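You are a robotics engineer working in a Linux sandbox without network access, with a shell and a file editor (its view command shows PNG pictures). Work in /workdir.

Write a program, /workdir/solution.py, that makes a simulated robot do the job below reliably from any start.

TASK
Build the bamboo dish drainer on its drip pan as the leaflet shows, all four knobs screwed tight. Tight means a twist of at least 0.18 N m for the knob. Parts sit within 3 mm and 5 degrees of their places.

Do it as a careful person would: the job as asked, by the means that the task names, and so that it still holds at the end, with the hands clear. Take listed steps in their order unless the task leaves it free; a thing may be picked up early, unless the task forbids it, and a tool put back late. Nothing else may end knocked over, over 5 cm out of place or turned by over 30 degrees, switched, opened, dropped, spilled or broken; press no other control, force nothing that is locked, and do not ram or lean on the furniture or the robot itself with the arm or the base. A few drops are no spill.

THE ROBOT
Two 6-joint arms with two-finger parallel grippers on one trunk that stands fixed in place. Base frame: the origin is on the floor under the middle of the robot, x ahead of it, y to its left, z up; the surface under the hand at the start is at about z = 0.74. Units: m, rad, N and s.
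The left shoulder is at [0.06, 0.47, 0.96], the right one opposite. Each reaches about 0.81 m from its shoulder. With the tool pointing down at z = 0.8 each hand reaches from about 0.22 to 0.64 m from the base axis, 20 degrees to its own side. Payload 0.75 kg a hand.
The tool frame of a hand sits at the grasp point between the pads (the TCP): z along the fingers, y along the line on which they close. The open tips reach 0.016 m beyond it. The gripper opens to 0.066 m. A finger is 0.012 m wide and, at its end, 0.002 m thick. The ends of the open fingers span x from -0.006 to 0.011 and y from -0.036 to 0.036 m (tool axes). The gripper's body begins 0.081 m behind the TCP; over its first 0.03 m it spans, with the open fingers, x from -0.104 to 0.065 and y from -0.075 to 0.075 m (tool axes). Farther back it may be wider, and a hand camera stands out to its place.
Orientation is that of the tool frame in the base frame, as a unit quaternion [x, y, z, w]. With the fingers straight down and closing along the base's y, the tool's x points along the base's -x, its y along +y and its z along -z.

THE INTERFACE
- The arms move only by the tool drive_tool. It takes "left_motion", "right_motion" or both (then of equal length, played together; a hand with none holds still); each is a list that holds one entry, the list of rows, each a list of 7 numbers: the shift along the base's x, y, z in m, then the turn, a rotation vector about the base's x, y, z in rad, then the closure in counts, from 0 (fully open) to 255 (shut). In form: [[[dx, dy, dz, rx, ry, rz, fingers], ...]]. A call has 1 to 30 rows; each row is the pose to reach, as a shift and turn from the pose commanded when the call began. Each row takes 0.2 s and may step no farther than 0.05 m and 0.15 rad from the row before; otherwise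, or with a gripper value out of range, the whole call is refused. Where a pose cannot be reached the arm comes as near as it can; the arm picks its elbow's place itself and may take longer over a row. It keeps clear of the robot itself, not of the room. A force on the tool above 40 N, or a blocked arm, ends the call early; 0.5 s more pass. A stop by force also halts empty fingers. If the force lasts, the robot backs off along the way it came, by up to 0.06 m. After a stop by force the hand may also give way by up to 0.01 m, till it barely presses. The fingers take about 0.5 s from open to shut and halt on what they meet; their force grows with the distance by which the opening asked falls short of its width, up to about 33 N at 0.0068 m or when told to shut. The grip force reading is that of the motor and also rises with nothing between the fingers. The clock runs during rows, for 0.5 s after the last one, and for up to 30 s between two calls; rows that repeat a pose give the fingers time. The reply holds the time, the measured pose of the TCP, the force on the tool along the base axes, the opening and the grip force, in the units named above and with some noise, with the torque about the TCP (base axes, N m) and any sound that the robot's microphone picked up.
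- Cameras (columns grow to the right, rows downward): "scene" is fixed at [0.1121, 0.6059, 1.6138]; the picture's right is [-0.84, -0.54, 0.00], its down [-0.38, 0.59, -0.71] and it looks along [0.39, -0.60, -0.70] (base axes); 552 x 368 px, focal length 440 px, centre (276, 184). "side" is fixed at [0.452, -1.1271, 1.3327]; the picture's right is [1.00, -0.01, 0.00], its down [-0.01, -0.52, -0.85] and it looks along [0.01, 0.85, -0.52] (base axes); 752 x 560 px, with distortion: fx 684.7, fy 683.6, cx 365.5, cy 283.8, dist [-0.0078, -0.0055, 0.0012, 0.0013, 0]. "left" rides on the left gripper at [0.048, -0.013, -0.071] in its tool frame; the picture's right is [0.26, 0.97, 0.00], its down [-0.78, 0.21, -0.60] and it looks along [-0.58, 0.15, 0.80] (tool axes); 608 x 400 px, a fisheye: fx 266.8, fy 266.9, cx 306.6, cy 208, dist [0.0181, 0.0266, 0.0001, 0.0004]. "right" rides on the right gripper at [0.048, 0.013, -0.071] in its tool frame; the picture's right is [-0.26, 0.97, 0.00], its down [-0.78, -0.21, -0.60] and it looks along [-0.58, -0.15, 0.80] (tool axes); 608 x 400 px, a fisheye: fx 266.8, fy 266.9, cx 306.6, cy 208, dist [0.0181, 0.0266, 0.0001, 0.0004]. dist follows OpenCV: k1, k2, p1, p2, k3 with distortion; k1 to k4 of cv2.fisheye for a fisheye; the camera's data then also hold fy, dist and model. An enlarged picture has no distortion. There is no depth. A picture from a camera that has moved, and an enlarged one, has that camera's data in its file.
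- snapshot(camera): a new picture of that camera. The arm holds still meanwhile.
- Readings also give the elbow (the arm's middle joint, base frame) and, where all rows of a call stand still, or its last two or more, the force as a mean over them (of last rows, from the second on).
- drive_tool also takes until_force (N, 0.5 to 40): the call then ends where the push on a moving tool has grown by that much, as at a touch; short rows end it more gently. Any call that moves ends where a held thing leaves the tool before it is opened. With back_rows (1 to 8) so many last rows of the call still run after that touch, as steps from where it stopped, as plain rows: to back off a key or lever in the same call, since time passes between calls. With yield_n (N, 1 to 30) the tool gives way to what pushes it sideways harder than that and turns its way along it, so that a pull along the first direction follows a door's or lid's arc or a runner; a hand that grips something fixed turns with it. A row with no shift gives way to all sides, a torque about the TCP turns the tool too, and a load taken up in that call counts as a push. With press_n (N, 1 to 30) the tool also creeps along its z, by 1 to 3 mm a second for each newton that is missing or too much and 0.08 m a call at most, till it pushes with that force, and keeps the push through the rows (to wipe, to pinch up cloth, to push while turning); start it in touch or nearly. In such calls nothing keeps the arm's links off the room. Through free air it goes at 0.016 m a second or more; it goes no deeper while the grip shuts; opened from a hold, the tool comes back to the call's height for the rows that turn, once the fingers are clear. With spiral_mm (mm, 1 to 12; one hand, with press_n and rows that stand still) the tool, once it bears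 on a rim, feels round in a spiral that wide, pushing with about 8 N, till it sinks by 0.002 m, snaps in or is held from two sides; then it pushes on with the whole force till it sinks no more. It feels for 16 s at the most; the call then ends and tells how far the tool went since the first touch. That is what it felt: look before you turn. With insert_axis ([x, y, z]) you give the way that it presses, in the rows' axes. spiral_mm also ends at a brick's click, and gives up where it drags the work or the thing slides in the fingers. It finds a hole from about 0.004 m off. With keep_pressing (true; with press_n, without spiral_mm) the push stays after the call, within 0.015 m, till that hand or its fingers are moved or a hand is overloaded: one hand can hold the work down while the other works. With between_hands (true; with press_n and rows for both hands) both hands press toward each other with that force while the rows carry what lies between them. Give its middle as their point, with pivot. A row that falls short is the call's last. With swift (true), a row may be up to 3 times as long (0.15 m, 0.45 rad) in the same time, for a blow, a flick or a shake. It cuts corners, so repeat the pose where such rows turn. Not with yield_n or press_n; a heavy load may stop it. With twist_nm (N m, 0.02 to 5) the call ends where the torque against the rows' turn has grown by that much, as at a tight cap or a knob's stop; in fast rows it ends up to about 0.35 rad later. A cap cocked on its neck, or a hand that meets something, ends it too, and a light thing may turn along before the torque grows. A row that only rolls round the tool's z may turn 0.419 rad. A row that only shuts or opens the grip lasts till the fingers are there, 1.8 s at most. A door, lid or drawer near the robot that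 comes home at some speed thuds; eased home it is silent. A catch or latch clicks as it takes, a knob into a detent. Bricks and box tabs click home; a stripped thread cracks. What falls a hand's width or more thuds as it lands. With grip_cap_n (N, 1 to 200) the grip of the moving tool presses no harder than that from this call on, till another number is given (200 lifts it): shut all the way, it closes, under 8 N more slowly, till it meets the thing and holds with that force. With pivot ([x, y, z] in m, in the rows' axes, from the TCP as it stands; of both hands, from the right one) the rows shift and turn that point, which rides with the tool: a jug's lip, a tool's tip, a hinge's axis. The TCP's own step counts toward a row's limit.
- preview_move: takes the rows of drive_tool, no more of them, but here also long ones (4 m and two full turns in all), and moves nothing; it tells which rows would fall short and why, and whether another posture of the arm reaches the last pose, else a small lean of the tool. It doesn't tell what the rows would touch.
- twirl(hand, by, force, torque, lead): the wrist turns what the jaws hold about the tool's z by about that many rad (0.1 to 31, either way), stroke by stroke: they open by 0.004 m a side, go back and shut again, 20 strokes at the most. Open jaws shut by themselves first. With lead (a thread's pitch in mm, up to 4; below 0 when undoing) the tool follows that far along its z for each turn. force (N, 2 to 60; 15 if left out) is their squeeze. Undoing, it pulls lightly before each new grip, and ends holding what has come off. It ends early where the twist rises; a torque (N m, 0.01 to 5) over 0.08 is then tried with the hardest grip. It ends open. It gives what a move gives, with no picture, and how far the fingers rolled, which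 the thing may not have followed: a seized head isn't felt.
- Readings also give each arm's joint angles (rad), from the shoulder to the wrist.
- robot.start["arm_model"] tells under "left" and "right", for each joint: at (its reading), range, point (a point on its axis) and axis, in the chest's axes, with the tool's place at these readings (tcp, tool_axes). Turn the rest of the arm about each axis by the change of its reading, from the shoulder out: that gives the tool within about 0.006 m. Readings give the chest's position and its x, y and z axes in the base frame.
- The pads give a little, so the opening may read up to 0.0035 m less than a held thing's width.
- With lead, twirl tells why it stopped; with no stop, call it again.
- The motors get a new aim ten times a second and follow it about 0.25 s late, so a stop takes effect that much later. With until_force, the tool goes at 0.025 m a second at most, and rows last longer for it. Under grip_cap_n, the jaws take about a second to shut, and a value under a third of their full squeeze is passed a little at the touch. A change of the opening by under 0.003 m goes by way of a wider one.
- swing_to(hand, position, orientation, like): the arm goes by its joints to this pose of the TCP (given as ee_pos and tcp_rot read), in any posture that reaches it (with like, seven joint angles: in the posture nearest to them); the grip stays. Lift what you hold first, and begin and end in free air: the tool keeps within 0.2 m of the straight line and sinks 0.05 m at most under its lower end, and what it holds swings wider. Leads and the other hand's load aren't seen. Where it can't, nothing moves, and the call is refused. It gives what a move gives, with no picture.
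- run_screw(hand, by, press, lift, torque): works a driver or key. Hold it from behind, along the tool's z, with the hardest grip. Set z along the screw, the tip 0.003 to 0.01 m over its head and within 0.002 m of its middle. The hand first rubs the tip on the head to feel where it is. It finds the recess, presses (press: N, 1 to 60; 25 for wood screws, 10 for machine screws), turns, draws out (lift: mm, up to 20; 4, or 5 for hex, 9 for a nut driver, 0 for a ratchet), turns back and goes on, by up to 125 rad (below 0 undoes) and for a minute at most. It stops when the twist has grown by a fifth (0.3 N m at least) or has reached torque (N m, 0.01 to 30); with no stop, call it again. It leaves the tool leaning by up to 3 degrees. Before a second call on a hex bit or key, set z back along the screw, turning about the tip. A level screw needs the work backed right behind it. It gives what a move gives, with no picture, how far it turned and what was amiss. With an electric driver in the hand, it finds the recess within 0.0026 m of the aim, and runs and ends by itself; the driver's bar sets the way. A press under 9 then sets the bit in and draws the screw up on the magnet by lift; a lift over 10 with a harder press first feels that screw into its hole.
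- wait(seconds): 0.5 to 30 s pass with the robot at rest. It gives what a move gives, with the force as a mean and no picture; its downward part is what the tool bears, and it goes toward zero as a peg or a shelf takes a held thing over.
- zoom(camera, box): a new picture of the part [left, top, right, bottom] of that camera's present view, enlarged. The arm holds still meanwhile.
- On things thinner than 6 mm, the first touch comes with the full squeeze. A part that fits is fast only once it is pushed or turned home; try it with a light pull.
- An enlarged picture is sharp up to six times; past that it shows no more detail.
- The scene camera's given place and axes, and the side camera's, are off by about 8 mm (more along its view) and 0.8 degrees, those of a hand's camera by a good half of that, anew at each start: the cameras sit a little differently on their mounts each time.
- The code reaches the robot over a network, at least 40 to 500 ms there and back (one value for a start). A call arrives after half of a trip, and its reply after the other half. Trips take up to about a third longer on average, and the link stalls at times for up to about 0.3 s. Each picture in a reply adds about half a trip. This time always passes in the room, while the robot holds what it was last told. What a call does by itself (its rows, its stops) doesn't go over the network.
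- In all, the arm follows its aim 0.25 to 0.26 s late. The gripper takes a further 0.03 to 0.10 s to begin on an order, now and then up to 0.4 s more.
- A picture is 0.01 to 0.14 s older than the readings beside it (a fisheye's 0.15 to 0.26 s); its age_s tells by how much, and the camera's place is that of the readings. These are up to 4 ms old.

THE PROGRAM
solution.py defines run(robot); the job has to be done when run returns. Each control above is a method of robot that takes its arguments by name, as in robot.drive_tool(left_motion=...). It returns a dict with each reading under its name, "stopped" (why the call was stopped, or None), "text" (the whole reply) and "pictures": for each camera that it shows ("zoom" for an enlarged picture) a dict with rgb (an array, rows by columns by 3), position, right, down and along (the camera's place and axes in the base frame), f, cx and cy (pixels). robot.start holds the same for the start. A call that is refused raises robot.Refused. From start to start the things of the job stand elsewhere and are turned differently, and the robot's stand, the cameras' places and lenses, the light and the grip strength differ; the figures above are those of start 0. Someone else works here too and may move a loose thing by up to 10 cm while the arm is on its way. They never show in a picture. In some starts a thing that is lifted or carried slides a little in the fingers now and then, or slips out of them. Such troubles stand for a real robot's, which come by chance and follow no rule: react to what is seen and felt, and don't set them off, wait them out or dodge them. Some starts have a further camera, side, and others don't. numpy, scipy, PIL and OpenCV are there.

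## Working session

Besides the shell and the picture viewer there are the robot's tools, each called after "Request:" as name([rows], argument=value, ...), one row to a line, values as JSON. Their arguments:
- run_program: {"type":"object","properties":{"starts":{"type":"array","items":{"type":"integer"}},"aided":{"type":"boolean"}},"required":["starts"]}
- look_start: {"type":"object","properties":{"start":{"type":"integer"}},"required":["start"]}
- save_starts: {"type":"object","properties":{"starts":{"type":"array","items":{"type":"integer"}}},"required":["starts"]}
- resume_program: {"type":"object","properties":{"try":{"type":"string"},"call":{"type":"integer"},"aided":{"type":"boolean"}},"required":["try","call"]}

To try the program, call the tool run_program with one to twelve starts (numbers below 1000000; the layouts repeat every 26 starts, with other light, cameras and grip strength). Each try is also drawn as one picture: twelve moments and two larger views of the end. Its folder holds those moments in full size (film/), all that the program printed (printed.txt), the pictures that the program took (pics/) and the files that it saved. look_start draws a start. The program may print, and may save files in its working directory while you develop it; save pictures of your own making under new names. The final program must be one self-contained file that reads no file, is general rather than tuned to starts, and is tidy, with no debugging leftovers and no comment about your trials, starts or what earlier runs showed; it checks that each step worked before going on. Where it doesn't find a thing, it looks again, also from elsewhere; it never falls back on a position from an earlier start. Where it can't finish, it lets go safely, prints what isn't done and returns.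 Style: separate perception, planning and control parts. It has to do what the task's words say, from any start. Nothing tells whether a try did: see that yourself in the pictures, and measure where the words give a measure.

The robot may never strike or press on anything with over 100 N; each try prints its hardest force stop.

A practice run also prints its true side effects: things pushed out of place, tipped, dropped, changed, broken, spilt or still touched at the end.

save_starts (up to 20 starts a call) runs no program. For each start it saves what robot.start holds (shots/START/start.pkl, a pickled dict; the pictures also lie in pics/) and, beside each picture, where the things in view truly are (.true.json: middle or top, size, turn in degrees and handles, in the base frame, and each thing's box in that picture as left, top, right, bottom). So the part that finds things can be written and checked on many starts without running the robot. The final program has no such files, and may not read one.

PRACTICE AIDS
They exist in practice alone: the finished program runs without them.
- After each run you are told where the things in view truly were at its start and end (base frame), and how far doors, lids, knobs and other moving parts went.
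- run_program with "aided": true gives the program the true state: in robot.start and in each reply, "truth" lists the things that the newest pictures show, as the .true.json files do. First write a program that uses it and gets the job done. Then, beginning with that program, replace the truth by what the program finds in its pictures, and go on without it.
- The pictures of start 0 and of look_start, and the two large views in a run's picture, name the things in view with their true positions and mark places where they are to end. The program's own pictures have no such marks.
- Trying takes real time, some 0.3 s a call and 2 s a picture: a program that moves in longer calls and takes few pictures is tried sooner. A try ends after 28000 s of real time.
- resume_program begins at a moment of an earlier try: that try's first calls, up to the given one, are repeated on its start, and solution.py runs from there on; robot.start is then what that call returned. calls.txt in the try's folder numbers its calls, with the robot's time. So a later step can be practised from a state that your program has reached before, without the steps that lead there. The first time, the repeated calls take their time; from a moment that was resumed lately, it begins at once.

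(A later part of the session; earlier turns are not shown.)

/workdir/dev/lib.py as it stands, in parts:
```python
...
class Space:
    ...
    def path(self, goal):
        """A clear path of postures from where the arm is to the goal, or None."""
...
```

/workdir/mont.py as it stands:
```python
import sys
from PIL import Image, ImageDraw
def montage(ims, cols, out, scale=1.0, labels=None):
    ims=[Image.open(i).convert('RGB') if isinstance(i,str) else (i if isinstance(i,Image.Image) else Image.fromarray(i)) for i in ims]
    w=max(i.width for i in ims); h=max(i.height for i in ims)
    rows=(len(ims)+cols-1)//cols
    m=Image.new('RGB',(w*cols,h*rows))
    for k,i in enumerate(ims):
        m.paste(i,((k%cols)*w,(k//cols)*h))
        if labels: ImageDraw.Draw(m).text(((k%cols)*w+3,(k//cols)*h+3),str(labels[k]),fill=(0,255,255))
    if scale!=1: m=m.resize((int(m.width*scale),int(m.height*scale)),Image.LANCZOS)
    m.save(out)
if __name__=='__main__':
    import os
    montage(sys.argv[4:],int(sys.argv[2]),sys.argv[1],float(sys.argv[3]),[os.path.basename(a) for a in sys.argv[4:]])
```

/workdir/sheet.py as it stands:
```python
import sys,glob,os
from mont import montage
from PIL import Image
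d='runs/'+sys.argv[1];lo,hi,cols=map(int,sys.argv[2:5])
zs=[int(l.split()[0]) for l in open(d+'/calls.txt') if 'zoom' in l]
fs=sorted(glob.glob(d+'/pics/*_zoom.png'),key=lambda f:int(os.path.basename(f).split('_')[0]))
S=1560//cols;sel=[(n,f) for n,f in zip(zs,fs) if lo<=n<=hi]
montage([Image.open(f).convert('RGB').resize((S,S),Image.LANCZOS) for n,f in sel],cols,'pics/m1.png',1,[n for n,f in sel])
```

```bash
cd /workdir && cat src/j_job.py src/h_workshop.py
```

```text
# ======================================================================================
# The job
# ======================================================================================

class Job:
    """Works through the leaflet's steps. Each move is chosen afresh from the scene as it then is."""

    PATIENCE = 36

    def __init__(self, robot):
        self.hands = Handler(robot)
        self.scene = self.hands.scene
        self.home_yaw = self.slide = self.subject = self.setback = None
        self.free_slides, self.fumbles = 3, 0
        self.inspected_for, self.flaws, self.immovable = LEAFLET[0], [], []
        self.most_done = self.idle_moves = 0

    def get_bearings(self):
        scene = self.scene
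        views, blank = self.hands.survey(), scene.save()
        if not calibrate(scene, views) or not scene.pan.located:
            scene.restore(blank)
            raise Setback("the parts can't be made out")
        map_surroundings(scene, views)
        self.home_yaw = heading(scene.pan.pose())

    def done(self):
        return [part.seat for part in self.scene.parts if part.seat and (part.tight or part.kind is not KNOB)]

    def step(self):
        """The first step of the leaflet that isn't done; empty at the end."""
        return next((step for step in LEAFLET if not set(step) <= set(self.done())), [])

    def open_seats(self):
        return [seat for seat in self.step() if all(part.seat is not seat for part in self.scene.parts)]

    def is_due(self, part):
        return not part.seat and any(seat.kind is part.kind for seat in self.open_seats())

    def held(self):
        return [part for part in self.scene.parts if part.parent in self.scene.linkages]

    def router(self, part):
        if self.slide or self.fumbles >= 2 or not self.is_due(part):
            return clearing_router(self.scene, part, self.slide.sweep if self.slide else ())
        return seating_router(self.scene, part, self.open_seats())

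    def carry_on(self, router):
        part = router.part
        for _ in range(4):
            leg = router.leg()
            TRACE("op", "leg", part, leg)
            if leg.frame is None:
                break
            if leg.taker:
                self.hands.hand_over(part, leg.frame, leg.taker)
            elif router.seating and leg.goal is not None:
                return self.hands.fit(part, self.open_seats()[leg.goal], leg.frame)
            else:
                return self.hands.put_down(part, leg.frame, self.fumbles >= 2)
        raise Setback(f"there is no way on for the {part}")

    def move_one_of(self, parts):
        """Takes the handiest of the parts a stage further; tells whether any could be taken."""
        plan = best_pick([self.router(part) for part in parts])
        if plan:
            router, hold = plan
            self.subject = router.part
            TRACE("op", "pick", router.part, hold)
            self.hands.pick(router.part, hold)
            self.carry_on(router)
        return bool(plan)

    def tighten_a_knob(self):
        """Tells whether there was a loose knob on its stud and in reach."""
        for knob in self.scene.parts:
            hand = knob.kind is KNOB and knob.seat and not knob.tight and screwing_hand(self.scene, knob)
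            if hand:
                self.subject = knob
                TRACE("op", "screw", knob, hand)
                self.hands.screw(knob, hand)
                return True
        return False

    def plan_slide(self, forced):
        seats = [seat for seat in self.step() if seat not in self.done()]
        parts = list(filter(self.is_due, self.scene.parts))
        self.slide = plan_slide(self.scene, seats, parts, self.home_yaw, self.immovable, forced)
        self.free_slides = max(self.free_slides - 1, 0) if self.slide else 0
        if forced and not self.slide:
            raise Setback("no part can be brought to its place")

    def move_pan(self):
        blockers = self.slide.blockers(self.scene)
        if self.move_one_of(blockers):
            return
        slide, self.slide, self.subject = self.slide, None, self.scene.pan
        self.immovable = self.immovable + blockers if blockers else []
        if blockers:
            raise Setback("the pan's way can't be cleared")
        TRACE("op", "slide", self.scene.pan, slide)
        self.hands.slide(slide.hold, slide.sweep)

    def advance(self):
        """Makes the one move that is most urgent."""
        scene, held = self.scene, self.held()
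        if self.home_yaw is None:
            self.get_bearings()
        elif held and self.fumbles >= 5:
            self.hands.shed(held[0])
        elif scene.missing():
            self.hands.seek()
            claim_seats(scene)
        elif held:
            self.carry_on(self.router(held[0]))
        elif self.move_one_of(strays(scene)):
            pass
        elif self.inspected_for != self.step():
            self.flaws, self.inspected_for = self.hands.inspect(), self.step()
            self.free_slides = int(overhangs(scene, scene.pan.pose()))
        elif self.slide:
            self.move_pan()
        elif self.free_slides:
            self.plan_slide(False)
        elif not self.tighten_a_knob() and not self.move_one_of(filter(self.is_due, scene.parts)):
            self.plan_slide(True)

    def is_finished(self):
        return not self.step() and not self.inspected_for

    def work(self):
        """Goes on until the drainer stands, or until many moves in a row have brought it no further."""
        while not self.is_finished() and self.idle_moves < self.PATIENCE:
            TRACE("save", "step", None)
            try:
                if self.setback:
                    self.hands.recover()
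                self.setback, self.fumbles = None, self.fumbles * bool(self.held())
                self.advance()
            except Setback as setback:
                TRACE("setback", setback)
                self.setback, self.fumbles = str(setback), self.fumbles + 1
                if self.subject:
                    self.subject.mishaps += 1
            self.idle_moves = 0 if len(self.done()) > self.most_done else self.idle_moves + 1
            self.most_done = max(self.most_done, len(self.done()))

    def stand_back(self):
        """Puts down what is still held, and takes the hands away."""
        for part in self.held():
            with suppress(Setback):
                self.carry_on(clearing_router(self.scene, part, ()))
        for part in self.held():
            with suppress(Setback):
                self.hands.shed(part)
        for arm in self.hands.arms:
            with suppress(Setback):
                self.hands.recover()
                self.hands.park(arm)

    def report(self):
        missing = Counter(seat.kind.name for step in LEAFLET for seat in step if seat not in self.done())
        if self.is_finished() and not self.flaws:
            return "The drainer is built and its four knobs are tight."
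        notes = [f"{count} x {name} not fitted" for name, count in missing.items()]
        notes += [f"one {part} may not sit right" for part in self.flaws] + [self.setback] * bool(self.setback)
        return "Not done: " + "; ".join(notes or ["the last check of the drainer"]) + "."


def run(robot):
    job = Job(robot)
    job.work()
    job.stand_back()
    print(job.report())
# ======================================================================================
# Control: moving about and looking
# ======================================================================================

def bounds(part):
    return transform(part.pose(), part.kind.bounds)


class Workshop:
    """Joins the robot to the scene: moves that keep clear of things, and looks that update the scene."""

    PARKED = np.array([-0.2, -0.35, 1.95, 0.0, 1.4, 0.0])
    SURVEY = np.array([
        (0.06, 0.12, 1.76, 0.18, 0.67, 2.6), (0.42, 0.22, 1.97, 1.1, 0.35, 1.45), (0.75, 0.0, 1.9, 0.62, 0.81, 1.4),
        (-0.64, 0.13, 1.83, 0.72, 1.03, 1.0), (0.45, 0.32, 1.51, 0.59, 1.12, 0.7), (0.34, 0.32, 1.29, 0.2, 1.58, 0.0),
        (-0.53, 0.05, 1.98, 0.35, 1.43, -1.2), (0.58, -0.24, 2.45, -0.48, 0.43, -2.2)])
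    WIDE = (110, 10, 500, 390)

    def __init__(self, robot):
        self.rig = Rig(robot)
        self.arms = self.rig.arms
        self.scene = Scene([arm.linkage for arm in self.arms])
        self.outlooks = {arm: outlooks(arm.linkage) for arm in self.arms}
        self.table_rgb = {}

    @staticmethod
    def mirrored(arm, posture):
        return posture * np.where((1, 0, 0, 1, 0, 1), -arm.linkage.side, 1)

    def arm_of(self, linkage):
        return self.arms[self.scene.linkages.index(linkage)]

    def held(self, arm):
        return next((part for part in self.scene.parts if part.parent is arm.linkage), None)

    def travel(self, arm, posture, insist=True):
        path = Space(self.scene, arm.linkage).path(posture)
        if path is None and insist:
            self.park(self.rig.other(arm), False)
            path = Space(self.scene, arm.linkage).path(posture)
        if path is None:
            raise Setback(f"the {arm.name} arm has no clear path")
        arm.follow(path)

    def park(self, arm, insist=True):
        posture = np.r_[self.mirrored(arm, self.PARKED)[:5], arm.linkage.joints[5]]
        if abs(posture - arm.linkage.joints).max() > 0.1:
            self.travel(arm, posture, insist)

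    def approach(self, arm, tool, height):
        """Brings the tool to a height above a pose, with the other arm out of the way down to it."""
        space = Space(self.scene, arm.linkage)
        headroom = space.headroom(tool, height)
        postures = arm.linkage.solve(shift(np.outer((headroom, 0), Z)) @ tool)
        if space.separation(postures).min() < 0.025:
            self.park(self.rig.other(arm))
        self.travel(arm, postures[0])

    def withdraw(self, arm, least=0.03):
        """Lifts the hand straight up until it is free to travel."""
        tool = arm.linkage.pose()
        height = Space(self.scene, arm.linkage).headroom(tool, least)
        if height:
            arm.glide(shift(height * Z) @ tool)

    def survey(self):
        views = []
        for arm in self.arms:
            self.park(self.rig.other(arm))
            own = []
            for posture in self.mirrored(arm, self.SURVEY):
                self.travel(arm, np.minimum(posture, (0.15, 9, 9, 9, 9, 9)) if arm.linkage.side > 0 else posture)
                own.append(self.rig.picture(arm, self.WIDE))
            self.table_rgb[arm] = table_colour(own)
            for view in own:
                view.balance(self.table_rgb[arm])
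            views += own
        return views

    def picture(self, arm, points=None):
        """A wide view, or one enlarged to what the camera sees of the points."""
        window = self.WIDE
        if points is not None:
            pixels = np.clip(lens_pixels(arm.linkage.pose() @ arm.linkage.mount(), points), (50, 0), (558, 400))
            low, high = pixels.min(0) - 14, pixels.max(0) + 14
            middle, half = (low + high) / 2, np.maximum((high - low) / 2, 50)
            window = np.clip([middle - half, middle + half], 0, LENS_SIZE).ravel()
        view = self.rig.picture(arm, window)
        view.balance(self.table_rgb[arm])
        return view

    def look(self, arms, points, *doubtful):
        views = [self.picture(arm, points) for arm in arms]
        TRACE("prelook", arms, doubtful)
        evidence = self.scene.update(views, doubtful)
        TRACE("look", evidence)
        for part in self.scene.lying():
            if part.kind in GRASPS and evidence[part].points >= 25 and evidence[part].share < 0.2:
                self.scene.lose(part)
                raise Setback(f"the {part} is not where it was")
        return evidence

    def go_and_see(self, arm, points, parts, earlier=(), ahead=(), steep=0.35):
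        """Brings the camera to where it best sees the points, which lie on the parts, and returns its place."""
        other = self.rig.other(arm).linkage
        solids = other.solids(other.joints, other.gap) + self.scene.solids(parts)
        space = Space(self.scene, arm.linkage, ahead)
        for posture in itertools.islice(viewpoints(space, self.outlooks[arm], points, solids, earlier, steep), 8):
            if np.array_equal(posture, arm.linkage.joints):
                break
            path = space.path(posture)
            if path is not None:
                arm.follow(path)
                break
        return (arm.linkage.pose() @ arm.linkage.mount())[:3, 3]

    def seek(self):
        """Looks for the parts whose places are unknown: first where they were last, then all over the table."""
        scene = self.scene
        places = [part.last_pose[:2, 3] for part in scene.missing() if part.last_pose is not None]
        rounds = [np.array([scene.table[0, 0] + x, y]) for x in (0.13, 0.36)
                  for y in np.linspace(*scene.table[:, 1] + (0.14, -0.14), 5)]
        rounds.sort(key=lambda place: length(place - places[0]) if places else place[1])
        for place, count in [(place, 4) for place in places] + [(place, 2) for place in rounds]:
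            area = np.r_[place, TABLE] + box(*2 * [(-0.13, -0.04, 0.04, 0.13)], (0.02,))
            arm = min(self.arms, key=lambda each: length(each.linkage.shoulder[:2] - place) + bool(self.held(each)))
            self.park(self.rig.other(arm))
            eyes, views = [], []
            for _ in range(count):
                eyes.append(self.go_and_see(arm, area, scene.parts, eyes, steep=0.65))
                views.append(self.picture(arm, np.r_[place, TABLE] + box((-0.2, 0.2), (-0.2, 0.2), (0,))))
                for part in self.review(views, place) if len(views) > 1 else ():
                    if len(part.kind.rests) > 1:
                        self.examine(arm, part)
                if not scene.missing():
                    return
        raise Setback("some parts are nowhere to be seen")

    def review(self, views, place):
        """Finds afresh those loose parts that the views don't show in their places, and returns them."""
        scene = self.scene
        TRACE("views", views, place)
        for part in scene.lying():
            scene.loosen(part, lying(0.001, 0.005))
        evidence = scene.observe(views, reaches=(12, 6))
        TRACE("look", evidence)
        for part in scene.lying():
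            if pooled([evidence[each] for each in scene.group(part)]).refutes and best_views(views, part.middle(), 1):
                scene.lose(part)
        missing = scene.missing()
        while scene.missing() and hunt(scene, views, place):
            scene.observe(views, reaches=(8, 4))
        return [part for part in missing if part.located]

    def examine(self, arm, part):
        """Takes two close looks at a part's nearer end, to learn which side is up."""
        reach = max(part.kind.high[0] - 0.018, 0) * X
        ends = transform(part.pose(), part.kind.middle + [reach, -reach])
        end, eyes, views = ends[length(ends - arm.linkage.shoulder).argmin()], [], []
        for _ in range(2):
            eyes.append(self.go_and_see(arm, end[None], [part], eyes, steep=0.5))
            views.append(self.picture(arm, end[None]))
        find_upper_side(self.scene, part, views)
```

```bash
cd /workdir && cat > sheetn.py <<'E'
import sys,glob,os
from mont import montage
from PIL import Image
d='runs/'+sys.argv[1];cols=int(sys.argv[2]);want=list(map(int,sys.argv[3:]))
zs=[int(l.split()[0]) for l in open(d+'/calls.txt') if 'zoom' in l]
fs=sorted(glob.glob(d+'/pics/*_zoom.png'),key=lambda f:int(os.path.basename(f).split('_')[0]))
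S=1560//cols;sel=[(n,f) for n,f in zip(zs,fs) if n in want]
montage([Image.open(f).convert('RGB').resize((S,S),Image.LANCZOS) for n,f in sel],cols,'pics/m1.png',1,[n for n,f in sel])
E
python3 sheetn.py 042_start273 3 378 380 391 402 417 442 480 482 637
```

```text
(no output)
```

View /workdir/pics/m1.png

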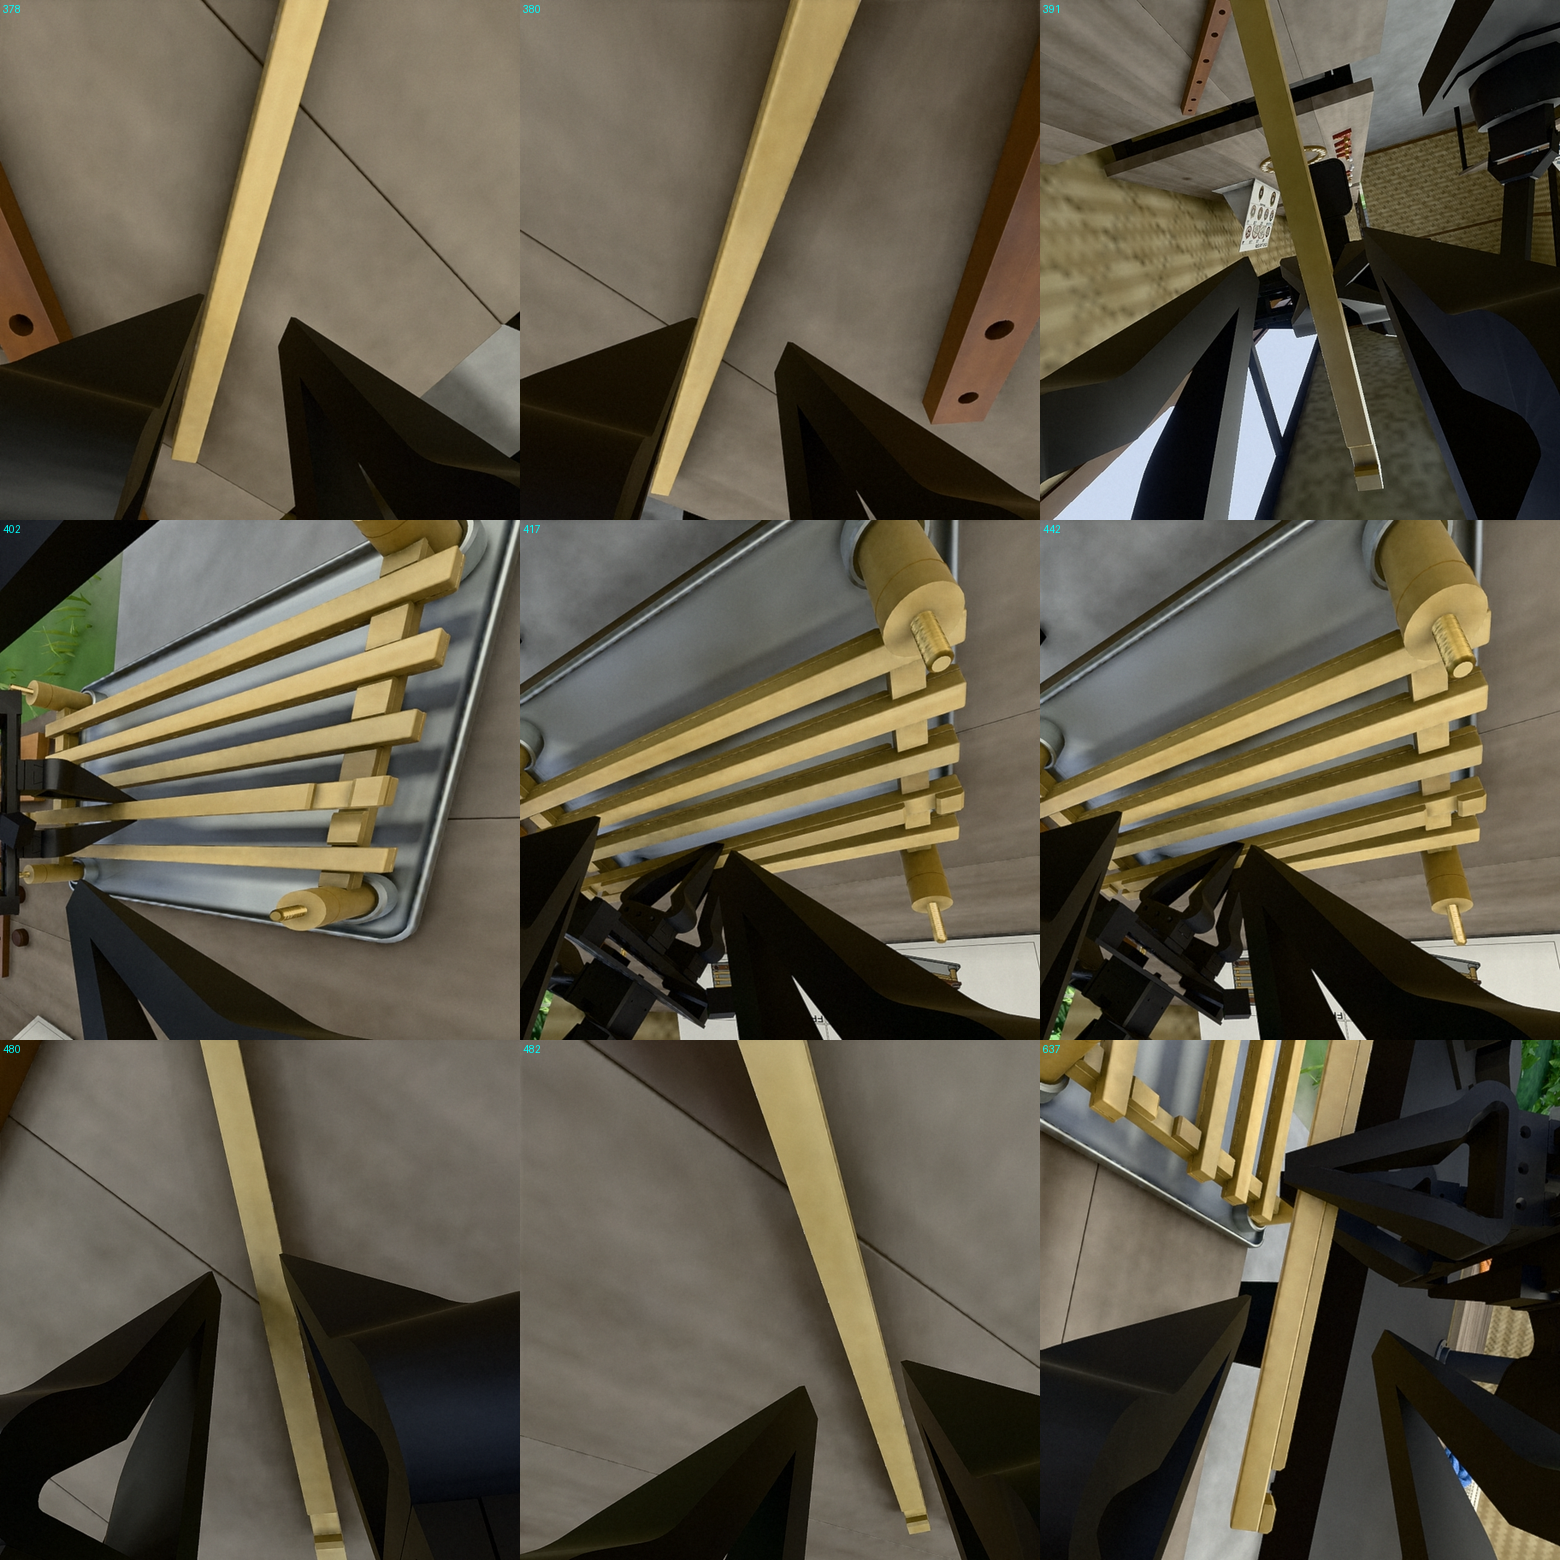

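```bash
cd /workdir && python3 sheet.py 042_start278 392 612 8
```

```text
(no output)
```

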